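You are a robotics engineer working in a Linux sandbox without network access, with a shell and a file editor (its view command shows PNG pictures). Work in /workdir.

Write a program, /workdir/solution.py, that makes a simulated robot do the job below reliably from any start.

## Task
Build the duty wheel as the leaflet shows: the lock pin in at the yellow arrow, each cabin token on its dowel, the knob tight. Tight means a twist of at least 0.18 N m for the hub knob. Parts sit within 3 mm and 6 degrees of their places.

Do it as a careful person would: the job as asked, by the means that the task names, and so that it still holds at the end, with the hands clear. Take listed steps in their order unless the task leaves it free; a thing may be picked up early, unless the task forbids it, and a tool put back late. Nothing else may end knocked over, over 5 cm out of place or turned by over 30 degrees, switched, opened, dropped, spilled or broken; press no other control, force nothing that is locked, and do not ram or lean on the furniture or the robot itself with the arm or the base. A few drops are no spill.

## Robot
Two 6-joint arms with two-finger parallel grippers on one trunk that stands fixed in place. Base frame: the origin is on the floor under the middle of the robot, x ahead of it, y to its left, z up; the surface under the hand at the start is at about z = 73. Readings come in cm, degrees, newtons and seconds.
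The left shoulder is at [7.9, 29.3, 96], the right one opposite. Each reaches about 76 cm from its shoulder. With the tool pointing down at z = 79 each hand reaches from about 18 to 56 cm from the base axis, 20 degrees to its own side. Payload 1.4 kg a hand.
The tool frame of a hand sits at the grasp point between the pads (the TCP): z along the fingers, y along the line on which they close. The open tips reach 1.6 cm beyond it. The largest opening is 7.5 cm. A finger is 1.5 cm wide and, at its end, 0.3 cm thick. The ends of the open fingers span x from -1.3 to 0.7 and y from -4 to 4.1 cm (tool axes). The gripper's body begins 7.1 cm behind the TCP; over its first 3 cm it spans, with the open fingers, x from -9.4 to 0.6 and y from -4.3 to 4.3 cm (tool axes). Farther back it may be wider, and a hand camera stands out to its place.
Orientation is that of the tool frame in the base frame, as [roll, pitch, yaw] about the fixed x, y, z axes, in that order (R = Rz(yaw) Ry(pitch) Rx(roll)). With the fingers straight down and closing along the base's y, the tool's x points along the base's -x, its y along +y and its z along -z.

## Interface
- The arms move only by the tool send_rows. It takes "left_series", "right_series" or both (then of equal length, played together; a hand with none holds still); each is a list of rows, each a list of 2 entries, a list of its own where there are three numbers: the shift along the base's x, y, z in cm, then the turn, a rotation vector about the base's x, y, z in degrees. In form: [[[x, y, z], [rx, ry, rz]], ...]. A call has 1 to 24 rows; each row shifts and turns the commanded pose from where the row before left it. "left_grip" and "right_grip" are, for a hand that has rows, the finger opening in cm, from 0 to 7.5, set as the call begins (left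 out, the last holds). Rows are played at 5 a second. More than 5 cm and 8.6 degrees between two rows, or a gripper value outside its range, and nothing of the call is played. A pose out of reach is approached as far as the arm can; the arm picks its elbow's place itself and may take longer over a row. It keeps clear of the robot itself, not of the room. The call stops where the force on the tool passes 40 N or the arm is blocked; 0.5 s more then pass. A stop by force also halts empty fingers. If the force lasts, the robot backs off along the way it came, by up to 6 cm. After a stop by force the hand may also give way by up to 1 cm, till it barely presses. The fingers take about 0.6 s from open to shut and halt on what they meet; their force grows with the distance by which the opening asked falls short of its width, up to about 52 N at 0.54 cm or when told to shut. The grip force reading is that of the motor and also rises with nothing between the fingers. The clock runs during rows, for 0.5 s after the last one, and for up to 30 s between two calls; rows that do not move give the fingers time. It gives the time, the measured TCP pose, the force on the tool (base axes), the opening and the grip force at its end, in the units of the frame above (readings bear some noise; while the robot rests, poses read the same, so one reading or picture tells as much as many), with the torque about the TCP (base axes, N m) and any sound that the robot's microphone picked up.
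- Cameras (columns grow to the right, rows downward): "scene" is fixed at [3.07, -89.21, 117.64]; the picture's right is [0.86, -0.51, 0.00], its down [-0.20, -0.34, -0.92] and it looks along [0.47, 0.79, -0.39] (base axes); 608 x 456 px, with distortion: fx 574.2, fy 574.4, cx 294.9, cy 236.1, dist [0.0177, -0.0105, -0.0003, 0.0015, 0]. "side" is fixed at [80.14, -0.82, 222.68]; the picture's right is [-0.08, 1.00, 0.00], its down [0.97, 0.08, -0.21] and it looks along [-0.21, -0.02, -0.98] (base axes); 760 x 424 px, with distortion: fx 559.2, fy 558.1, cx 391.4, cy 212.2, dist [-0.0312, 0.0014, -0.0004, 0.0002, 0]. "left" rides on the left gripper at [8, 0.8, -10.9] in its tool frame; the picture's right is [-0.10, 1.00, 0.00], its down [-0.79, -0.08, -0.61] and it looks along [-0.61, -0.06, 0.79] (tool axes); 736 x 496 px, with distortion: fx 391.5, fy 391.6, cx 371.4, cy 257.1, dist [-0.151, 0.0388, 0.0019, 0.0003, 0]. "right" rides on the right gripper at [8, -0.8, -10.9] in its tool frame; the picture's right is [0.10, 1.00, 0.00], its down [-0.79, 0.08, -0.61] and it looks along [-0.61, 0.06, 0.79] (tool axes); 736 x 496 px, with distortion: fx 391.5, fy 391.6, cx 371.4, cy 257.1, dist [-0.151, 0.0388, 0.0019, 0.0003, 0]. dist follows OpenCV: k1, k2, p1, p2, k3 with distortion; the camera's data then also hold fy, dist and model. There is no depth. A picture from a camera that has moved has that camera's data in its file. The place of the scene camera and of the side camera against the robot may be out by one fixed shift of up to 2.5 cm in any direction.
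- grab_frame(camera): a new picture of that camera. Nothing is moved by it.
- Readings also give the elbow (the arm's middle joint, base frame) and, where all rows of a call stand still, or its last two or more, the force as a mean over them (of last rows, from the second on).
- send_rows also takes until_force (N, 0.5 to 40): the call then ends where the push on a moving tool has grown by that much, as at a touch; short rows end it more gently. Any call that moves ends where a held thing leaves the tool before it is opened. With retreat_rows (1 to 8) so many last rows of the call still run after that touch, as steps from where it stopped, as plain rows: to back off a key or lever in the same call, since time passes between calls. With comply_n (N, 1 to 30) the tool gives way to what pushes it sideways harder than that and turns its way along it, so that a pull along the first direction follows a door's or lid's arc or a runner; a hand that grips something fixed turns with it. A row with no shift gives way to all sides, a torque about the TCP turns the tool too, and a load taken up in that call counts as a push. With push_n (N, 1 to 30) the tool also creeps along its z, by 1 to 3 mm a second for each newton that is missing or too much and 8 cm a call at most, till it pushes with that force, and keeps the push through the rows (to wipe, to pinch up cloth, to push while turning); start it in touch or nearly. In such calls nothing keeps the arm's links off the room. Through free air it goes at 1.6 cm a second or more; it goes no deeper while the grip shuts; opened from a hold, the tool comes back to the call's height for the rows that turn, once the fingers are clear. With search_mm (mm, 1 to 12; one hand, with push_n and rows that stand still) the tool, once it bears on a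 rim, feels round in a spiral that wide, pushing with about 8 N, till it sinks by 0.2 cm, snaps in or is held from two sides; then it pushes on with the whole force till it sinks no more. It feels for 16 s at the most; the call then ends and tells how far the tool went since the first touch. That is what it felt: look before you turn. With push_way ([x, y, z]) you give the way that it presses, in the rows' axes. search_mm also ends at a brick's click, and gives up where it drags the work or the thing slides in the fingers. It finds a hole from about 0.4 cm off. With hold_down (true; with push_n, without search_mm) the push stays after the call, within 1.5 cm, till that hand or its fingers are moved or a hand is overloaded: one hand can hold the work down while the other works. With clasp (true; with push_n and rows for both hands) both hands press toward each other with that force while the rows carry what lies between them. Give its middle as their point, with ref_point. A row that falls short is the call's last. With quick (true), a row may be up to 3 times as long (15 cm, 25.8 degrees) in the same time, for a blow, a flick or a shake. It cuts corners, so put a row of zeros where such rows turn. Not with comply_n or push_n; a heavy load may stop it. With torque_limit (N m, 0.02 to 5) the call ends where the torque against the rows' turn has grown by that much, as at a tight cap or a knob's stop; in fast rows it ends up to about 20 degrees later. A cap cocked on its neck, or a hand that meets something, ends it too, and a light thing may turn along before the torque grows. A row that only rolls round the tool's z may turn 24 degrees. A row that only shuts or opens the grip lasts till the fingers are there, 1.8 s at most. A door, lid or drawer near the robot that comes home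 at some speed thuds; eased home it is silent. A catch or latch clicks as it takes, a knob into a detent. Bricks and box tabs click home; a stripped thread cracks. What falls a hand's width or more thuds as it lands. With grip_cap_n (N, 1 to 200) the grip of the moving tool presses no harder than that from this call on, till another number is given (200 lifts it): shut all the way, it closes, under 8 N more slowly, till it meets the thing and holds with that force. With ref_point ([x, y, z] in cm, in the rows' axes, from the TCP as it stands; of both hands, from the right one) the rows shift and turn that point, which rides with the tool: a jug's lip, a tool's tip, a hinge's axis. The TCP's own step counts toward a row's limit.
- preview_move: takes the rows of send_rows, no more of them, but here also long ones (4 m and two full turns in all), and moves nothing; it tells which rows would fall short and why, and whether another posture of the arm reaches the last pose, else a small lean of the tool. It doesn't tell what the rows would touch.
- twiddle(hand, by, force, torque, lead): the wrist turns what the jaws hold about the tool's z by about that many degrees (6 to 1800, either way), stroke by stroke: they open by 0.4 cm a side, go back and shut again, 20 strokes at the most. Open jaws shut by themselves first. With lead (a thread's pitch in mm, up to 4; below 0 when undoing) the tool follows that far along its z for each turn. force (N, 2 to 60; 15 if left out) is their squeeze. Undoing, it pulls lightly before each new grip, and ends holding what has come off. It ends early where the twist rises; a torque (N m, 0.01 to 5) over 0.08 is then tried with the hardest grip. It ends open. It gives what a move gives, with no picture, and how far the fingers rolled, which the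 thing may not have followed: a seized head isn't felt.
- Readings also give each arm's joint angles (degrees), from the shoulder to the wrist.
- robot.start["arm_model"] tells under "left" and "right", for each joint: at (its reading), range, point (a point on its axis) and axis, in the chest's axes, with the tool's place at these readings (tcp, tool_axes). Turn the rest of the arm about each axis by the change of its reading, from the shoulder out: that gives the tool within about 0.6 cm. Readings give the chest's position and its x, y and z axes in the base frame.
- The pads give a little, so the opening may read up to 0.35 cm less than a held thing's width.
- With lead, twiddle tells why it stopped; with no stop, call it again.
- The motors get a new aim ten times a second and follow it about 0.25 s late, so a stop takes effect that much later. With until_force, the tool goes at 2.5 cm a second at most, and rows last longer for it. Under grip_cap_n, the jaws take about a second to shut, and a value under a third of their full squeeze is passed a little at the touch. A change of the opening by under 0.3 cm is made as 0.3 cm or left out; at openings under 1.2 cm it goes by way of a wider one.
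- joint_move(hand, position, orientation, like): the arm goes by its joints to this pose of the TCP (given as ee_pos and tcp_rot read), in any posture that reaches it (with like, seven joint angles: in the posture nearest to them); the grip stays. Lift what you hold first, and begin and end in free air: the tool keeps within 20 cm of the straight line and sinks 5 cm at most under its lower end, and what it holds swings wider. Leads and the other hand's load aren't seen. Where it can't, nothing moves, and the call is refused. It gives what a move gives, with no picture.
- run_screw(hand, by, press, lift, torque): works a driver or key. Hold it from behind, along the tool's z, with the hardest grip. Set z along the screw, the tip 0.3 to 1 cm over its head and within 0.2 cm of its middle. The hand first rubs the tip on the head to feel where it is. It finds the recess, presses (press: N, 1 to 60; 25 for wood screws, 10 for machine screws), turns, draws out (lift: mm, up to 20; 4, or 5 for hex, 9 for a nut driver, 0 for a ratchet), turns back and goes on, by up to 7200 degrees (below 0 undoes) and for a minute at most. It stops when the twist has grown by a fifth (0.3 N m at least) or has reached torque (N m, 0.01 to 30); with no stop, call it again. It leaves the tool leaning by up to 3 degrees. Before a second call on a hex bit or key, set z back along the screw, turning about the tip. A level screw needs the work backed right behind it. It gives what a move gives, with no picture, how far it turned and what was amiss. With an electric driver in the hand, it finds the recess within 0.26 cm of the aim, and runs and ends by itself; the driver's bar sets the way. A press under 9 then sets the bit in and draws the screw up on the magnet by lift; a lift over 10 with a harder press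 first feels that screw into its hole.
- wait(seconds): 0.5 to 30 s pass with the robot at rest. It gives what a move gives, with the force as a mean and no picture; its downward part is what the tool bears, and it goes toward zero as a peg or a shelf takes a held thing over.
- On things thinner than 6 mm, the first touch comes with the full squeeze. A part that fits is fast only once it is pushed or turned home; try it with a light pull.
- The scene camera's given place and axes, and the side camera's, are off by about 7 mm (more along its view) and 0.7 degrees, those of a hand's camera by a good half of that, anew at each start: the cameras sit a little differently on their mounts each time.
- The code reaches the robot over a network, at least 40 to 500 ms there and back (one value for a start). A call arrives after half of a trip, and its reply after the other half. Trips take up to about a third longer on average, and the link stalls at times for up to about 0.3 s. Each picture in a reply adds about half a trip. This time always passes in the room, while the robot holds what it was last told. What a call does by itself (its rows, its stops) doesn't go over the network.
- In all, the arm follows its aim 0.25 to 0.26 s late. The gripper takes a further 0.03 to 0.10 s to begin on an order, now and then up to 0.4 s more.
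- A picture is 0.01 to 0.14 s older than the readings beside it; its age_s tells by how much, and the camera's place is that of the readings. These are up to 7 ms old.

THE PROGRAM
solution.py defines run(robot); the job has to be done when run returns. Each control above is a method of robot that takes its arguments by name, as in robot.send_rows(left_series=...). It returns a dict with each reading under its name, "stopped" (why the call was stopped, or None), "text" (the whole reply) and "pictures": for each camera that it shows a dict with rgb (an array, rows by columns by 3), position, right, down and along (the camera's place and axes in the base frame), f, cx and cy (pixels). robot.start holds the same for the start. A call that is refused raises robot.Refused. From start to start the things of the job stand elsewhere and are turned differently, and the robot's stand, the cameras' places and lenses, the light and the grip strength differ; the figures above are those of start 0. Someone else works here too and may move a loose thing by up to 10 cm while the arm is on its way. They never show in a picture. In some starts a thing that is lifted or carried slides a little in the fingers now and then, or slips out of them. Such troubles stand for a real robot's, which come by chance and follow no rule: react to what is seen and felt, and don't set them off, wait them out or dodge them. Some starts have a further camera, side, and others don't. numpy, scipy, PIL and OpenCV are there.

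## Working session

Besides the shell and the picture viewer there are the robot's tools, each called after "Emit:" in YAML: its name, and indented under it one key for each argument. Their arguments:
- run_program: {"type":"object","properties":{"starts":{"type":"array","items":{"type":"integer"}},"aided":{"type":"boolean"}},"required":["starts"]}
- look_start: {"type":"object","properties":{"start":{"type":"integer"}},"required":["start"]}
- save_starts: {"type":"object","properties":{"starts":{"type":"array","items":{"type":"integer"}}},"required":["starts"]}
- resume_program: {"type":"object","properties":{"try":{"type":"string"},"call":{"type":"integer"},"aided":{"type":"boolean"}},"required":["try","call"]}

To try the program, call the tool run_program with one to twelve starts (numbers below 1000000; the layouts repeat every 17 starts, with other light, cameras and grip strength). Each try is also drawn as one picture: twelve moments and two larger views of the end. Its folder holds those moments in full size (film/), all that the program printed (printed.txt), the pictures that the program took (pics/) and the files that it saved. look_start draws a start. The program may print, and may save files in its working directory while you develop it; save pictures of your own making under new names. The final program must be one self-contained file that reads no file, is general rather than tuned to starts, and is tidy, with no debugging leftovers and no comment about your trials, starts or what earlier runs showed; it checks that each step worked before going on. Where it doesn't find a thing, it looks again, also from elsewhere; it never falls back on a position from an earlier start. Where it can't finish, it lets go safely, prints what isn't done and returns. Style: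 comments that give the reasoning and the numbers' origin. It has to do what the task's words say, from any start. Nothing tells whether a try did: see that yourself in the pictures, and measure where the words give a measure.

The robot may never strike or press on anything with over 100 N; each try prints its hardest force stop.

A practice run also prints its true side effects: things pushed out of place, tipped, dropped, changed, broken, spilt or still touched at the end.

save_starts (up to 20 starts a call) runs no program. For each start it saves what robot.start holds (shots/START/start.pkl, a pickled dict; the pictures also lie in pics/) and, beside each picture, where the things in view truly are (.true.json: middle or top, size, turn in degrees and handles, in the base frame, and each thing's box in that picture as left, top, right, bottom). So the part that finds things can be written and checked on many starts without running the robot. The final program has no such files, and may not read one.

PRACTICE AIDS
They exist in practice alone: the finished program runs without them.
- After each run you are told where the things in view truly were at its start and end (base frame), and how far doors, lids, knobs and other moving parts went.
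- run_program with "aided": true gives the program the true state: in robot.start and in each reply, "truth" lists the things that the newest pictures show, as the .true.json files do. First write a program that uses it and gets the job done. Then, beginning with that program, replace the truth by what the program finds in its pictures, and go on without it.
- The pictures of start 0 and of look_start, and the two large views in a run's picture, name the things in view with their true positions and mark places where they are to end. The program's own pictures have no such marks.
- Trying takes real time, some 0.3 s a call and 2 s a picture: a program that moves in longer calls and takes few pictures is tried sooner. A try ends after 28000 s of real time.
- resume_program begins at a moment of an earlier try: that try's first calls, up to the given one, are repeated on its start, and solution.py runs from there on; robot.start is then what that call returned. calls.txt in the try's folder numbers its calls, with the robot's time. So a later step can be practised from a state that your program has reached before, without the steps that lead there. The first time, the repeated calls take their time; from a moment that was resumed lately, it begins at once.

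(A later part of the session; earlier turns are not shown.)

```bash
cd /workdir; wc -l src/*; cat src/10_base.py src/20_view.py
```

```text
  118 src/10_base.py
  263 src/20_view.py
  178 src/30_things.py
  238 src/40_hand.py
   69 src/50_calibrate.py
   77 src/60_plan.py
  166 src/70_job.py
   95 src/80_work.py
 1204 total
"""Build the duty wheel: spacer, disc, lock pin, six tokens, collar, knob."""
import itertools

import cv2
import numpy as np
from scipy.optimize import least_squares
from scipy.spatial.transform import Rotation

TABLE = 73.0
UP = np.array([0.0, 0.0, 1.0])


class Trouble(Exception):
    """A step went wrong in a way that a new look and a new attempt may mend."""


# ---------------------------------------------------------------- rotations

def turn(vector):
    """Matrix of a rotation vector in degrees."""
    return cv2.Rodrigues(np.radians(np.asarray(vector, float)))[0]


def turn_of(matrix):
    """Rotation vector of a matrix, in degrees."""
    return Rotation.from_matrix(matrix).as_rotvec(degrees=True)


def rot_x(a):
    return turn([a, 0, 0])


def rot_y(a):
    return turn([0, a, 0])


def rot_z(a):
    return turn([0, 0, a])


def wrap(angle):
    return (angle + 180) % 360 - 180


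def norm(vector):
    return float(np.linalg.norm(vector))


def heading(vector):
    return float(np.degrees(np.arctan2(vector[1], vector[0])))


def angle_between(a, b):
    return float(np.degrees(np.arctan2(norm(np.cross(a, b)), np.dot(a, b))))


def turn_onto(a, b):
    """Smallest rotation that takes the unit vector a to the unit vector b."""
    axis = np.cross(a, b)
    return turn(axis / (norm(axis) + 1e-12) * angle_between(a, b))


# --------------------------------------------------------------- kinematics
# Lengths and ranges are those of robot.start["arm_model"].  The six angles are
# counted alike for both arms: base, shoulder, elbow, wrist pitch, wrist swing, roll.

SHOULDER = {"left": np.array([6.0, 30.0, 96.0]), "right": np.array([6.0, -30.0, 96.0])}
UPPER_ARM, FOREARM, WRIST, TOOL = 26.4, np.array([24.5, 0, 6.0]), 7.4, np.array([4.4, 0, 16.63])
DOWN = np.diag([-1.0, 1.0, -1.0])
# A few degrees inside the stops, and the elbow 13 degrees short of straight, so that
# there is room for the command to lead the joint by its friction.
Q_LOW = np.array([-100.0, -80.0, 27.0, -83.0, -80.0, -113.0])
Q_HIGH = np.array([100.0, 110.0, 168.0, 83.0, 80.0, 113.0])


def tool_axes(yaw, pitch, roll=0.0):
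    """Fingers down, their tips tilted by pitch toward the heading yaw."""
    return rot_z(yaw) @ rot_y(-pitch) @ rot_x(roll) @ DOWN


def forward(side, q):
    slope = q[1] + q[2] - 90
    hand = rot_y(slope + q[3] - 90)
    wrist = rot_y(q[1])[:, 2] * UPPER_ARM + rot_y(slope) @ FOREARM - hand[:, 2] * WRIST + [2, 0, 0]
    base = rot_z(q[0])
    axes = base @ hand @ rot_x(q[4]) @ rot_z(q[5]) @ DOWN
    return SHOULDER[side] + base @ wrist + axes @ TOOL, axes


def inverse(side, place, axes):
    """Joint angles for a tool pose, or None where the arm is too short."""
    wrist = place - axes @ TOOL - SHOULDER[side]
    base = heading(wrist)
    m = rot_z(-base) @ axes @ DOWN
    hand = np.degrees(np.arctan2(m[0, 2], m[2, 2]))
    swing = np.degrees(np.arcsin(np.clip(-m[1, 2], -1, 1)))
    roll = np.degrees(np.arctan2(m[1, 0], m[1, 1]))
    x, _, z = rot_z(-base) @ wrist + rot_y(hand)[:, 2] * WRIST - [2, 0, 0]
    fore = norm(FOREARM)
    c = (x * x + z * z - UPPER_ARM ** 2 - fore ** 2) / (2 * UPPER_ARM * fore)
    if abs(c) > 1:
        return None
    bend = np.arccos(c)
    shoulder = np.degrees(np.arctan2(x, z) - np.arctan2(fore * np.sin(bend), UPPER_ARM + fore * c))
    elbow = np.degrees(bend + np.arctan2(FOREARM[2], FOREARM[0]))
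    return np.array([base, shoulder, elbow, hand - shoulder - elbow + 180, swing, roll])


def jacobian(side, q, point=(0, 0, 0)):
    """Shift (cm) of a point of the tool and the tool's turn (degrees) for a degree of each joint."""
    place, axes = forward(side, q)
    columns = []
    for step in np.eye(6) * 0.01:
        place2, axes2 = forward(side, q + step)
        spin = axes2 @ axes.T
        columns.append(np.r_[place2 - place + (axes2 - axes) @ point,
                             np.degrees([spin[2, 1], spin[0, 2], spin[1, 0]])] / 0.01)
    return np.array(columns).T


# ----------------------------------------------------------------- pictures

# The table in cells of half a centimetre; rows run along y, columns along x.
CELL = 0.5
GRID = np.stack(np.meshgrid(np.arange(10, 100, CELL), np.arange(-75, 75, CELL), [0.0]), -1)[:, :, 0]


class View:
    """A picture with the pose of its camera; the colours are balanced on the table's."""

    def __init__(self, picture, place, axes, gain=1.0, hidden=None):
        self.place, self.axes = place, axes
        self.focal = np.array([picture["f"], picture.get("fy", picture["f"])])
        self.middle = np.array([picture["cx"], picture["cy"]])
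        self.dist = np.array(picture.get("dist", [0] * 5), float)
        # The slight blur takes out most of the grain and leaves edges where they are.
        self.rgb = cv2.GaussianBlur(np.float32(picture["rgb"] * gain), (0, 0), 0.7)
        self.hidden = np.zeros(self.rgb.shape[:2], np.float32) if hidden is None else hidden
        self.masks = {}

    def project(self, points):
        c = (np.asarray(points, float) - self.place) @ self.axes
        depth = np.maximum(c[..., 2], 1e-3)
        x, y = np.clip(c[..., 0] / depth, -3, 3), np.clip(c[..., 1] / depth, -3, 3)
        r = np.minimum(x * x + y * y, 3)
        k1, k2, p1, p2 = self.dist[:4]
        g = 1 + k1 * r + k2 * r * r
        return np.stack([x * g + 2 * p1 * x * y + p2 * (r + 2 * x * x),
                         y * g + 2 * p2 * x * y + p1 * (r + 2 * y * y)], -1) * self.focal + self.middle

    def on_level(self, pixel, z):
        """Where a pixel's ray meets the level z; None if it does not."""
        lens = np.array([[self.focal[0], 0, self.middle[0]], [0, self.focal[1], self.middle[1]], [0, 0, 1]])
        flat = cv2.undistortPointsIter(np.array([[pixel]], float), lens, self.dist, None, None, (3, 30, 1e-8))
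        ray = self.axes @ np.r_[flat.ravel(), 1]
        return self.place + ray * (z - self.place[2]) / ray[2] if ray[2] < -0.05 else None

    def sees(self, points):
        pixels = self.project(points)
        height, width = self.hidden.shape
        inside = ((pixels > 4) & (pixels < [width - 5, height - 5])).all(-1)
        ahead = (np.asarray(points) - self.place) @ self.axes[:, 2] > 3
        return inside & ahead & (sample(self.hidden, pixels) < 0.5)

    def mask(self, colour):
        if colour not in self.masks:
            self.masks[colour] = np.float32(COLOURS[colour](*self.channels()))
        return self.masks[colour]

    def contrast(self, colour):
        if (colour,) not in self.masks:
            self.masks[(colour,)] = sum(share * channel for share, channel in zip(CONTRAST[colour], self.channels()))
        return self.masks[(colour,)]

    def channels(self):
        """Red over green, blue over green and brightness, as logarithms."""
        if "channels" not in self.masks:
            r, g, b = cv2.split(np.log(self.rgb + 10))
            self.masks["channels"] = (r - g, b - g, (r + g + b) / 3)
        return self.masks["channels"]

    def lightness(self, channel=0):
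        """Logarithm of one channel: its steps are the same in light and in shade."""
        if channel not in self.masks:
            self.masks[channel] = np.log(self.rgb[..., channel] + 20)
        return self.masks[channel]

    def plan(self, image, z):
        """The image as seen from straight above on the level z, and which cells are in view."""
        cells = GRID + z * UP
        return sample(image, self.project(cells)), self.sees(cells)


# The table is scaled to this colour.  The classes are drawn round the clusters that the
# materials then form in View.channels, with room for shade and glare.
TABLE_RGB = np.array([125.0, 100.0, 65.0])
COLOURS = {
    "red": lambda r, b, y: (r > 0.45) & (r + b > 0.27) & (b < 0.05),
    "orange": lambda r, b, y: (b < -0.75) & (r > np.minimum(0.45 - 0.14 * b, 0.66)) & (r < 1) & (y > 3.5),
    "yellow": lambda r, b, y: (b < -0.8) & (r < 0.38) & (r > 0),
    "green": lambda r, b, y: (r < -0.08) & (b < -0.42),
    "blue": lambda r, b, y: (b > 0.15) & (r < 0.1),
    "purple": lambda r, b, y: (b > 0.12) & (r > 0.22),
    "brass": lambda r, b, y: (b < -0.72) & (r > 0.25) & (r < 0.7),
    "black": lambda r, b, y: (r > -0.04) & (r < 0.42) & (b < 0.1) & ((b > -0.4) | (y < 3.6))
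                             & (y < 4.12 + 1.5 * np.maximum(b + 0.28, 0)),
    "board": lambda r, b, y: (r < -0.05) & (b > -0.4) & (b < 0) & (y < 4.8),
    "cream": lambda r, b, y: (r > -0.1) & (r < 0.26) & (b > -0.34) & (b < -0.14) & (y > 4.5),
    "paper": lambda r, b, y: (np.abs(r) < 0.2) & (b > -0.22) & (y > 4.75),
    "table": lambda r, b, y: (r > 0.08) & (r < 0.36) & (b < -0.32) & (b > -0.6) & (y > 4.1),
}
# Mixtures of the same channels that are higher on a part than on table, board or disc, shaded or not.
CONTRAST = {"red": (1, 0.3, 0), "orange": (0.5, -0.7, 0), "yellow": (0, -1, 0), "green": (-0.8, -0.5, 0),
            "blue": (-0.4, 0.9, 0), "purple": (0.4, 0.9, 0), "brass": (0, -0.8, -0.5), "black": (0.5, 0.3, -1)}


def sample(image, pixels):
    flat = np.float32(pixels).reshape(-1, 2)
    padded = np.resize(flat, (len(flat) // 1024 + 1, 1024, 2))  # remap wants a map of modest sides
    values = cv2.remap(image, padded, None, cv2.INTER_LINEAR, borderMode=cv2.BORDER_REPLICATE)
    return values.reshape((-1,) + image.shape[2:])[:len(flat)].reshape(pixels.shape[:-1] + image.shape[2:])


def find_edges(view, key, pixels, normals, reach, floor):
    """How far along each normal the key image falls by more than floor, to a fraction of a pixel."""
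    t = np.arange(-reach - 1, reach + 1.01, 0.5)
    profile = sample(key, pixels[:, None] + normals[:, None] * t[:, None])
    fall, t = profile[:, :-4] - profile[:, 4:], t[2:-2]
    # A near edge that is clear enough beats a stronger one farther off.
    best = (np.minimum(fall, 4 * floor + 0.2 * fall) * np.exp(-0.5 * (t / reach) ** 2)).argmax(1)
    offset, found = t[best], fall[np.arange(len(best)), best] > floor
    s = np.arange(-2.5, 2.51, 0.5)
    between = s[1:] - 0.25
    for _ in range(2):  # the middle of the colour change, which no threshold biases
        colours = sample(view.rgb, pixels[:, None] + normals[:, None] * (offset[:, None] + s)[..., None])
        change = (np.diff(colours, axis=1) * (colours[:, 8] - colours[:, 2])[:, None]).sum(-1)
        weight = np.maximum(change, 0) ** 2 * np.exp(-0.5 * (between / 1.8) ** 2) + 1e-9
        offset = offset + weight @ between / weight.sum(1)
    return offset, found & (np.abs(offset) < reach + 1)


class Marks:
    """Points on a thing's edges, in its own frame, and the image in which those edges show.

    Seen from the camera, the key image is high on the left of the tangents.
    """

    def __init__(self, points, tangents, key, floor, weight=1.0):
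        self.points, self.tangents, self.key, self.floor, self.weight = points, tangents, key, floor, weight

    def moved(self, pose):
        return Marks(pose.at(self.points), self.tangents @ pose.axes.T, self.key, self.floor, self.weight)

    def without(self, view, pose, hidden):
        shown = sample(hidden, view.project(pose.at(self.points))) < 0.5
        return Marks(self.points[shown], self.tangents[shown], self.key, self.floor, self.weight)


class Pose:
    """Where a thing stands; after a fit also which share of its edges were found, and how well."""

    def __init__(self, place, axes=np.eye(3)):
        self.place, self.axes = np.array(place, float), axes
        self.share, self.count, self.spread = 0.0, 0, np.full(6, np.inf)

    def at(self, points):
        return np.asarray(points, float) @ self.axes.T + self.place

    def local(self, points):
        return (np.asarray(points, float) - self.place) @ self.axes

    def __mul__(self, other):
        return Pose(self.at(other.place), self.axes @ other.axes)

    def inverse(self):
        return Pose(-self.place @ self.axes, self.axes.T)

    @property
    def yaw(self):
        return heading(self.axes[:, 0])

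    @property
    def lean(self):
        return angle_between(self.axes[:, 2], UP)


def match_edges(view, pose, marks, reach, covered):
    """For each visible mark: its point, the edge found for it, the normal there and a weight."""
    rows = []
    for m in marks:
        world = pose.at(m.points)
        shown = view.sees(world)
        if covered is not None:
            shown &= sample(covered, view.project(world)) < 0.5
        if not shown.any():
            continue
        pixels = view.project(world[shown])
        along = view.project(world[shown] + 0.01 * m.tangents[shown] @ pose.axes.T) - pixels
        normals = along[:, ::-1] * [-1, 1] / (np.linalg.norm(along, axis=1, keepdims=True) + 1e-12)
        offset, found = find_edges(view, m.key, pixels, normals, reach, m.floor)
        rows.append(np.c_[m.points[shown], pixels + normals * offset[:, None], normals, found * m.weight])
    return np.vstack(rows) if rows else np.zeros((0, 8))


def fit(view, guess, marks_for, leeway, reaches, covered=None):
    """Move a model until its marks lie on the picture's edges.

    leeway is how far the guess may be out: three shifts in cm, three turns in degrees.
    Edges are sought within each of the reaches (pixels) in turn.
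    """
    pose = Pose(guess.place, guess.axes)
    prior = 1 / np.array(leeway, float) ** 2
    for reach in reaches:
        rows = match_edges(view, pose, marks_for(pose), reach, covered)
        if len(rows) < 6:
            return Pose(guess.place, guess.axes)
        points, targets, normals, weights = rows[:, :3], rows[:, 3:5], rows[:, 5:7], rows[:, 7]
        for _ in range(4):
            world = pose.at(points)
            pixels = view.project(world)
            miss = ((targets - pixels) * normals).sum(1)
            slope = np.stack([((view.project(world + e) - pixels) * normals).sum(1) * 1000
                              for e in np.eye(3) / 1000], 1)
            slope = np.c_[slope, np.radians(np.cross(world - pose.place, slope))]
            # Edges more than half the reach off are most likely another thing's.
            w = weights / (1 + (2 * miss / reach) ** 2) ** 2 / (reach / 4) ** 2
            stiffness = slope.T @ (slope * w[:, None]) + np.diag(prior)
            back = np.r_[guess.place - pose.place, turn_of(guess.axes @ pose.axes.T)]
            step = np.linalg.solve(stiffness, slope.T @ (w * miss) + prior * back)
            pose.place, pose.axes = pose.place + step[:3], turn(step[3:]) @ pose.axes
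    good = (weights > 0) & (np.abs(miss) < 1.5)
    pose.count, pose.share = int(good.sum()), float(good.mean())
    pose.spread = np.sqrt(np.diag(np.linalg.inv(stiffness)))
    pose.rows, pose.miss = rows, miss
    return pose


def line(a, b, count):
    a, b = np.array(a, float), np.array(b, float)
    return a + np.outer((np.arange(count) + 0.5) / count, b - a), np.tile((b - a) / norm(b - a), (count, 1))


def circle(radius, z, count, middle=(0, 0)):
    a = np.arange(count) * 2 * np.pi / count
    return (np.c_[middle[0] + radius * np.cos(a), middle[1] + radius * np.sin(a), np.full(count, z)],
            np.c_[-np.sin(a), np.cos(a), np.zeros(count)])


def joined(pieces):
    return np.vstack([p[0] for p in pieces]), np.vstack([p[1] for p in pieces])


def lathe(profile, middle=(0, 0), count=72):
    """Points on a round thing with this profile of (radius, height)."""
    return np.vstack([circle(radius, z, count, middle)[0] for radius, z in profile])


def outline(view, pose, profile, middle=(0, 0), spacing=4.0):
    """Points and tangents, some pixels apart, on the outline of a convex round thing."""
    points = lathe(profile, middle)
    c = (pose.at(points) - view.place) @ view.axes
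    flat = c[:, :2] / np.maximum(c[:, 2:], 0.5) * view.focal
    hull = cv2.convexHull(np.float32(flat), clockwise=True, returnPoints=False).ravel()
    hull = np.r_[hull, hull[0]]
    run = np.r_[0, np.cumsum(np.linalg.norm(np.diff(flat[hull], axis=0), axis=1))]
    at = np.linspace(0, run[-1], int(np.clip(run[-1] / spacing, 16, 160)), endpoint=False)
    piece = np.searchsorted(run, at, side="right") - 1
    start, way = points[hull[piece]], points[hull[piece + 1]] - points[hull[piece]]
    part = (at - run[piece]) / (run[piece + 1] - run[piece])
    return start + way * part[:, None], way / np.linalg.norm(way, axis=1, keepdims=True)


def paint(view, canvas, points):
    """Fill the convex shape of these points into a mask."""
    if ((points - view.place) @ view.axes[:, 2]).max() > 1:
        cv2.fillConvexPoly(canvas, cv2.convexHull(np.int32(view.project(points).round())), 1)
    return canvas


def grown(mask, pixels):
    return cv2.dilate(mask, cv2.getStructuringElement(cv2.MORPH_ELLIPSE, (2 * pixels + 1,) * 2))
```

```bash
cd /workdir; cat src/30_things.py src/40_hand.py
```

```text
# ------------------------------------------------------------------- things
# All sizes (cm) are measured from hand-camera pictures.  Round parts are given as
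# profiles of (radius, height above their foot).

TOKENS = ["blue", "yellow", "red", "green", "purple", "orange"]  # leaflet: clockwise from the arrow
PROFILE = {name: [(2.08, 0), (2.08, 1.47), (2.05, 1.5)] for name in TOKENS}
PROFILE.update(spacer=[(2.47, 0), (2.47, 0.9)], collar=[(1.38, 0), (1.38, 0.8)],
               knob=[(1.7, 0), (1.7, 1.6), (1.2, 2.2)], pin=[(0.9, 2.6), (0.9, 5.2), (0.6, 5.5)],
               disc=[(10, 0), (10, 0.8)])
COLOUR = {**{name: name for name in TOKENS},
          "spacer": "black", "knob": "black", "collar": "brass", "pin": "red", "disc": "cream"}
HUB = [(1.6, 0.8), (1.6, 2.4)]
DOWEL = [(0.4, 0.8), (0.4, 1.58), (0.3, 1.68)]
SHANK = [(0.45, 0), (0.45, 2.6)]
BORE = 0.54
BOARD_TOP = TABLE + 1.2
# The board's frame has its origin on its top face and y toward the arrow; in the
# disc's frame y points to the red hole, so the two agree once the disc is locked.
STUD = [(0.5, 0), (0.5, 5.25)]
LOCK = np.array([0, 8.6, 0.0])


def dowel_of(token):
    return rot_z(-30 - 60 * TOKENS.index(token)) @ [0, 6.6, 0]


def board_marks(view, pose, rim_only=False):
    """The board's outline, its five ticks, its arrow and its six holes."""
    eye, key = pose.local(view.place), view.lightness(0)
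    marks = []
    for quarter in map(rot_z, range(0, 360, 90)):
        # On a side that faces the camera the outline is the foot, which shadows blur.
        near = (eye @ quarter)[1] > 15
        marks.append(Marks(*line(quarter @ [-14.5, 15, -1.2 * near], quarter @ [14.5, 15, -1.2 * near], 40),
                           key, 0.1, 0.3 if near else 1.0))
    if rim_only:
        return marks
    printed = []
    for sixth in map(rot_z, range(60, 360, 60)):
        printed += [line(sixth @ [0.1, 10.4, 0], sixth @ [0.1, 14.45, 0], 11),
                    line(sixth @ [-0.1, 14.45, 0], sixth @ [-0.1, 10.4, 0], 11),
                    line(sixth @ [0.03, 14.6, 0], sixth @ [-0.03, 14.6, 0], 3),
                    line(sixth @ [-0.03, 10.26, 0], sixth @ [0.03, 10.26, 0], 3)]
    arrow = np.array([[0, 10.42, 0], [1.8, 14.38, 0], [-1.8, 14.38, 0]])
    for a, b in zip(arrow, np.roll(arrow, -1, 0)):
        printed.append(line(0.9 * a + 0.1 * b, 0.1 * a + 0.9 * b, 12))
    holes = [circle(0.6, 0, 10, (rot_z(a) @ LOCK)[:2]) for a in range(0, 360, 60)]
    return marks + [Marks(*joined(printed), key, 0.1), Marks(*joined(holes), -key, 0.1, 0.3)]


def disc_marks(view, pose, rim_only=False):
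    """The cream face's rim, then the red ring, hub and dowels, which are all warmer in colour."""
    marks = [Marks(*circle(10, 0.8, 150), view.lightness(2), 0.12)]
    if rim_only:
        return marks
    warmth = view.lightness(0) - view.lightness(2)
    wood = [outline(view, pose, HUB)] + [outline(view, pose, DOWEL, dowel_of(name)[:2]) for name in TOKENS]
    return marks + [Marks(*circle(1.04, 0.8, 24, LOCK[:2]), warmth, 0.2), Marks(*joined(wood), warmth, 0.08),
                    Marks(*circle(BORE, 2.4, 16), -view.lightness(0), 0.2)]


def part_marks(view, pose, name):
    """The outline of a small part, found where its colour ends."""
    colour = COLOUR[name]
    return [Marks(*outline(view, pose, PROFILE[name], spacing=2.5), view.contrast(colour), 0.13)]


def find_board(view):
    """Rough pose of the board, up to quarter turns, as the best fitting dark green square."""
    green, seen = view.plan(view.mask("board"), BOARD_TOP)
    evidence = np.float32((2 * green - 1) * seen)
    steps = np.arange(-24, 24.1, CELL)
    cells = np.stack(np.meshgrid(steps, steps, [0.0]), -1)[:, :, 0]
    best = (0, None)
    for yaw in range(0, 90, 3):
        extent = np.abs(cells @ rot_z(yaw)).max(-1)
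        # The middle counts for nothing, because the disc may lie there.
        template = (extent < 15) * (np.linalg.norm(cells, axis=-1) > 10.5) - 1.0 * (extent > 15) * (extent < 17)
        _, score, _, (column, row) = cv2.minMaxLoc(cv2.filter2D(evidence, -1, np.float32(template),
                                                                borderType=cv2.BORDER_CONSTANT))
        if score > best[0]:
            best = (score, Pose(GRID[row, column] + BOARD_TOP * UP, rot_z(yaw)))
    return best[1] if best[0] * CELL ** 2 > 150 else None  # a whole board scores about 700 cm^2


def fit_board(view, guess, covered=None):
    """Exact pose of the board from a guess that is good to some 2 cm and 5 degrees."""
    rough = fit(view, guess, lambda pose: board_marks(view, pose, True), [2, 2, 1.5, 3, 3, 4], (30, 18, 10), covered)
    return fit(view, rough, lambda pose: board_marks(view, pose), [2, 2, 1.5, 3, 3, 4], (10, 7, 4, 2.5, 2), covered)


def search_board(view, covered=None):
    """Exact pose of the board with no guess; the arrow and ticks tell the four quarter turns apart."""
    rough = find_board(view)
    if rough is None:
        return None
    fits = [fit_board(view, Pose(rough.place, rot_z(a) @ rough.axes), covered) for a in range(0, 360, 90)]
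    best = max(fits, key=lambda pose: pose.count + 200 * arrow_share(view, pose))
    return best if best.share > 0.6 else None


def arrow_share(view, pose):
    inside = pose.at([[x, y, 0] for x in (-0.4, 0, 0.4) for y in (12.2, 13, 13.8)])
    return float((sample(view.mask("yellow"), view.project(inside)) * view.sees(inside)).mean())


def silhouette(view, pose, profile, middle=(0, 0)):
    return paint(view, np.zeros_like(view.hidden), pose.at(lathe(profile, middle, 24)))


def likeness(view, pose, name):
    """From 0 to 1: how well the part's colour fills its outline and stops there."""
    inside = silhouette(view, pose, PROFILE[name])
    band = grown(inside, 5) - grown(inside, 2)
    free, colour = 1 - view.hidden, view.mask(COLOUR[name])
    whole = view.sees(pose.at(lathe(PROFILE[name], count=24))).mean()
    if whole < 0.5 or not (band * free).any():
        return 0.0
    filled = (colour * inside * free).sum() / max((inside * free).sum(), 1)
    spilt = (colour * band * free).sum() / (band * free).sum()
    return float(min(filled / 0.6, 1) * (1 - 0.6 * spilt) * pose.share * min(whole / 0.8, 1))  # lettering takes up to 40 %


def fit_part(view, guess, name, leeway=1.0, reaches=(8, 5, 3, 2)):
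    """A part that stands on the table, whose height the arm knows to 2 mm."""
    pose = fit(view, guess, lambda pose: part_marks(view, pose, name), [leeway, leeway, 0.2, 0.3, 0.3, 1], reaches)
    pose.score = likeness(view, pose, name)
    return pose


def spot_parts(view, name):
    """All patches that could be this part standing on the table, best first."""
    mask = np.uint8(view.mask(COLOUR[name]) * (1 - view.hidden))
    mask = cv2.morphologyEx(cv2.morphologyEx(mask, cv2.MORPH_OPEN, np.ones((2, 2))), cv2.MORPH_CLOSE, np.ones((5, 5)))
    _, _, stats, middles = cv2.connectedComponentsWithStats(mask)
    height = (PROFILE[name][0][1] + PROFILE[name][-1][1]) / 2
    found = []
    for area, middle in zip(stats[1:, cv2.CC_STAT_AREA], middles[1:]):
        place = view.on_level(middle, TABLE + height) if area > 40 else None
        if place is not None and on_table(place):
            guess = Pose(place - height * UP)
            if 0.3 < area / max(silhouette(view, guess, PROFILE[name]).sum(), 1) < 2.2:
                found.append(fit_part(view, guess, name))
    return sorted(found, key=lambda pose: -pose.score)


def on_table(place):
    """Within the stretch that the arms can work on."""
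    return 14 < place[0] < 88 and abs(place[1]) < 66


def fit_disc(view, guess, leeway=(2, 2, 0.3, 0.5, 0.5, 5), covered=None):
    rough = fit(view, guess, lambda pose: disc_marks(view, pose, True), leeway, (25, 12, 6), covered)
    return fit(view, rough, lambda pose: disc_marks(view, pose), leeway, (8, 5, 3, 2), covered)


def spot_disc(view, level=TABLE):
    """The disc as a cream circle, turned to where its rim shows the red ring."""
    cream, seen = view.plan(view.mask("cream"), level + 0.8)
    steps = np.arange(-13, 13.1, CELL)
    radius = np.hypot(*np.meshgrid(steps, steps))
    template = np.float32(1.0 * (radius < 10) - 1.0 * (radius > 10) * (radius < 13))
    match = cv2.filter2D(np.float32((2 * cream - 1) * seen), -1, template, borderType=cv2.BORDER_CONSTANT)
    _, score, _, (column, row) = cv2.minMaxLoc(match)
    if score * CELL ** 2 < 230:  # a whole disc scores about 500 cm^2
        return None
    rough = fit(view, Pose(GRID[row, column] + level * UP), lambda pose: disc_marks(view, pose, True),
                [2, 2, 0.3, 0.5, 0.5, 1], (20, 10, 5, 3))
    ring = circle(0.82, 0.8, 16, LOCK[:2])[0]
    yaws = np.arange(0, 360, 1.5)
    redness = [sample(view.mask("red"), view.project(rough.at(ring @ rot_z(a).T))).mean() for a in yaws]
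    if max(redness) < 0.3:
        return None
    pose = fit_disc(view, Pose(rough.place, rough.axes @ rot_z(yaws[np.argmax(redness)])))
    pose.score = pose.share
    return pose


# --------------------------------------------------------------------- hand

# A finger's outline as the hand camera sees it, in tool axes with y from the pad's face.
FINGER = np.array([[0.49, 1.81, -3.59], [0.48, 0.76, -1.04], [0.46, 0.28, 1.7],
                   [0.46, 0.02, 1.76], [-0.9, -0.03, 1.45], [-4.06, 0.13, -2.15]])
TIP = np.array([0.0, 0.0, 1.6])
OPEN = 7.5
# How far (degrees) the command has to lead each joint to move it up or down its range.
# These are first values; each hand goes on to learn its own.
FRICTION = {1: [0.35, 1.35, 1.05, 1.35, 1.25, 0.9], -1: [0.35, 2.0, 1.05, 1.35, 1.25, 0.9]}


def lens_mount(side):
    """Place and axes of a hand camera in its tool frame, as drawn."""
    s = 1 if side == "left" else -1
    u, _, vt = np.linalg.svd([[-0.0977 * s, -0.787, -0.6091], [0.9952, -0.0772 * s, -0.06 * s], [0, -0.6121, 0.7908]])
    return np.array([8, 0.8 * s, -10.9]), u @ vt


def finger_marks(view, opening):
    pieces = []
    for s in (1, -1):
        corners = (FINGER + [0, opening / 2, 0]) * [1, s, 1]
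        for k, count in ((0, 8), (1, 8), (3, 5), (4, 8)):
            a, b = corners[k:k + 2][::s]
            pieces.append(line(0.88 * a + 0.12 * b, 0.12 * a + 0.88 * b, count))
    return [Marks(*joined(pieces), -view.lightness(0), 0.12)]


class Hand:
    """One arm: its true pose from readings and calibration, and moves that allow for its friction."""

    def __init__(self, robot, side):
        self.robot, self.side = robot, side
        self.offsets = np.zeros(6)  # true joint angles less the read ones
        self.lens_place, self.lens_axes = lens_mount(side)
        self.gain = None
        self.lead = {way: np.array(values) for way, values in FRICTION.items()}
        self.kick = {way: np.array(values) for way, values in FRICTION.items()}
        self.note(robot.start)
        self.command = forward(side, self.read)

    def note(self, reply):
        """Take in a reply's readings.  The pose is given in finer steps than the angles, so both are used."""
        a, s = reply[self.side + "_joint angles"], 1 if self.side == "right" else -1
        q = np.array([s * a[0], a[1], a[3], a[4], s * (90 - a[5]), -s * a[6]], float)
        place, axes = forward(self.side, q)
        given = Rotation.from_euler("xyz", reply[self.side + "_tcp_rot"], degrees=True).as_matrix()
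        miss = np.r_[reply[self.side + "_ee_pos"] - place, turn_of(given @ axes.T), np.zeros(6)]
        weight = np.r_[[4.0] * 3, [1.0] * 9]
        slope = np.vstack([jacobian(self.side, q), np.eye(6)])
        self.read = q + np.linalg.lstsq(slope * weight[:, None], miss * weight, rcond=None)[0]
        self.opening = reply[self.side + "_grip_width"]
        self.reply = reply

    @property
    def q(self):
        return self.read + self.offsets

    @property
    def pose(self):
        return Pose(*forward(self.side, self.q))

    def joints_for(self, point, place, axes):
        """True joint angles that bring a point of the tool to a place; None if out of range."""
        q = inverse(self.side, place - axes @ point, axes)
        return q if q is not None and (q > Q_LOW).all() and (q < Q_HIGH).all() else None

    # ---- seeing

    def look(self):
        return self.view_of(self.robot.grab_frame(camera=self.side)["pictures"][self.side], self.q)

    def view_of(self, picture, q):
        tool = Pose(*forward(self.side, q))
        view = View(picture, tool.at(self.lens_place), tool.axes @ self.lens_axes)
        hidden = np.zeros_like(view.hidden)
        corners = np.vstack([FINGER[::-1], [[0.4, 2.6, -4.8], [0.4, 2.7, -6.5], [0.4, -0.1, -6.5], [-8, 0, -6.5]]])
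        for s in (1, -1):
            finger = tool.at((corners + [0, self.opening / 2, 0]) * [1, s, 1])
            for convex in ([1, 2, 3, 4], [0, 1, 4, 5, 8], [0, 5, 6, 7, 8, 9]):
                paint(view, hidden, finger[convex])
        hidden[int(view.project(tool.at([0.4, 0, -5.6]))[1]):] = 1  # the gripper's body
        view.hidden = grown(hidden, 4)
        if self.gain is None:
            self.gain = table_gain(view)
        view.rgb *= self.gain
        view.picture, view.read, view.tool, view.gain = picture, q - self.offsets, tool, self.gain
        return view

    def find_lens(self, pictures):
        """The camera sits some millimetres off its drawn place; the open fingers show by how much."""
        drawn, shifts = lens_mount(self.side), []
        for picture in pictures:
            view = View(picture, *drawn)
            pose = fit(view, Pose([0, 0, 0]), lambda _: finger_marks(view, OPEN),
                       [0.5] * 3 + [1e-3] * 3, (25, 14, 8, 4, 3))
            shifts.append((pose.share, pose.place))
        shifts.sort(key=lambda entry: -entry[0])
        self.lens_place = drawn[0] - np.median([shift for _, shift in shifts[:max(3, len(shifts) // 2)]], axis=0)

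    # ---- moving

    def send(self, commands, opening=None, **options):
        """Play true joint angles as rows, one a row, with more in between where a row would be too long."""
        rows = []
        for q in commands:
            place, axes = forward(self.side, q - self.offsets)
            shift, spin = place - self.command[0], turn_of(axes @ self.command[1].T)
            count = int(max(norm(shift) / 4.9, norm(spin) / 8.4)) + 1
            rows += [[(shift / count).tolist(), (spin / count).tolist()]] * count
            self.command = place, axes
        if opening is not None:
            options[self.side + "_grip"] = float(np.clip(opening, 0, OPEN))
        for first in range(0, len(rows), 24):
            self.note(self.robot.send_rows(**{self.side + "_series": rows[first:first + 24]}, **options))
            if self.reply["stopped"]:
                self.command = forward(self.side, self.read)
                raise Trouble(f"the {self.side} arm was stopped: {self.reply['stopped']}")

    @property
    def rest(self):
        """The command in the middle of each joint's dead band, where nothing drives it."""
        return self.q + (self.lead[1] - self.lead[-1]) / 2

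    def follow(self, path, opening=None, learn=True):
        """Follow true joint angles, each joint led by as much as its friction holds it back."""
        path = np.array(path)
        ways = np.zeros_like(path)
        for joint in range(6):
            # A joint is only driven while it has 0.15 degrees or more to go in one direction.
            steps = np.diff(np.r_[self.q[joint], path[:, joint]])
            row = 0
            for way, run in itertools.groupby(np.sign(steps)):
                count = len(list(run))
                ways[row:row + count, joint] = way * (abs(steps[row:row + count].sum()) > 0.15)
                row += count
        slack = self.rest - self.q
        leads = np.where(ways > 0, self.lead[1], np.where(ways < 0, -self.lead[-1], slack))
        before = self.q
        self.send([before + slack + 0.8 * (leads[0] - slack), *(path + leads), path[-1] + leads[-1]], opening)
        if learn:
            last = path[-1] - (path[-4] if len(path) > 3 else before)
            for way in (1, -1):
                driven = (ways[-1] == way) & (way * last > 0.7)
                self.lead[way] += 0.5 * driven * np.clip(way * (path[-1] - self.q), -0.5, 0.5)

    def glide(self, q, opening=None):
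        """Go straight through joint space, slowing at both ends."""
        self.follow(joint_path(self.side, self.q, q), opening)

    def slide(self, point, place, axes=None, step=1.5, opening=None, learn=True):
        """Take a point of the tool along a straight line, by step (cm) a row at most."""
        start = self.pose
        spin = np.zeros(3) if axes is None else turn_of(axes @ start.axes.T)
        way = place - start.at(point)
        path = []
        for part in eased(max(norm(way) / step, norm(spin) / 5)):
            now = turn(spin * part) @ start.axes
            q = inverse(self.side, start.at(point) + way * part - now @ point, now)
            if q is None:
                raise Trouble("a place is out of reach")
            path.append(q)
        self.follow(path, opening, learn)

    def nudge(self, change):
        """Move joints by fractions of a degree.

        A slow command ends in jumps of up to 0.8 degrees as the joint breaks loose.  A pulse of
        two rows that is then taken back moves it by 0.7 of what it has beyond the friction.
        """
        before, rest = self.q, self.rest
        ways = np.sign(change) * (np.abs(change) > 0.04)
        kick = np.where(ways > 0, self.kick[1], self.kick[-1])
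        pulse = np.where(ways != 0, before + ways * kick + change / 0.7, rest)
        self.send([pulse, pulse, rest + change * (ways != 0)])
        for way in (1, -1):
            short = way * (change - (self.q - before))
            stuck = np.abs(self.q - before) < 0.03
            self.kick[way] += (ways == way) * np.clip(np.where(stuck, np.maximum(short, 0.15), short), -0.4, 0.4)

    def settle(self, point, place, axes, across=0.04, height=0.08, tries=6):
        """Nudge until the readings put a point of the tool within these distances of a place."""
        for _ in range(tries):
            tool = self.pose
            miss = np.r_[place - tool.at(point), turn_of(axes @ tool.axes.T)]
            scale = np.array([across, across, height, 0.6, 0.6, 2.0])
            if max(norm(miss[:2]) / across, abs(miss[2]) / height, norm(miss[3:5]) / 0.9) < 1:
                return True
            slope = jacobian(self.side, self.q, point) / scale[:, None]
            self.nudge(fewest_joints(slope, miss / scale))
        return False

    def grip(self, opening, rows=4, **options):
        """Open or shut the fingers with the arm at rest."""
        self.send([self.rest] * rows, opening, **options)


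def fewest_joints(slope, miss):
    """Joint changes that mend a miss with the least scatter.

    Each joint that is pulsed lands about 0.1 degrees off, which costs most on the long levers.
    """
    scatter = 0.1 ** 2 * (slope ** 2).sum(0) + 0.05
    best = (np.inf, None)
    for used in itertools.product((False, True), repeat=6):
        used = np.array(used)
        if used.any():
            change = np.zeros(6)
            change[used] = np.linalg.lstsq(slope[:, used], miss, rcond=None)[0]
            cost = norm(miss - slope @ change) ** 2 + scatter[used].sum() + 0.05 * norm(slope * change) ** 2
            if cost < best[0]:
                best = (cost, change)
    return best[1]


def eased(rows):
    """Shares of a way, row by row: as fast as if it took so many rows, but gentle at both ends."""
    count = int(np.ceil(rows)) + 2
    speed = np.minimum(np.minimum(np.arange(count) + 1, np.arange(count)[::-1] + 0.5) / 2, 1)
    return np.cumsum(speed) / speed.sum()


def joint_path(side, a, b):
    stops = [forward(side, a + (b - a) * part) for part in np.linspace(0, 1, 6)]
    rows = max(max(norm(q[0] - p[0]) / 4, norm(turn_of(q[1] @ p[1].T)) / 7.5) for p, q in zip(stops, stops[1:])) * 5
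    return [a + (b - a) * part for part in eased(rows)]


def table_gain(view):
    """Factors that bring the table, the commonest tan colour in front of the robot, to TABLE_RGB."""
    colours, seen = view.plan(view.rgb, TABLE)
    colours = colours[seen & (np.abs(GRID[..., 1]) < 50) & (GRID[..., 0] > 20) & (GRID[..., 0] < 75)]
    r, g, b = colours.T
    tan = colours[(r > 1.05 * g) & (r < 1.5 * g) & (r > 1.3 * b)]
    return np.float32(TABLE_RGB / np.median(tan, axis=0)) if len(tan) else np.ones(3, np.float32)
```

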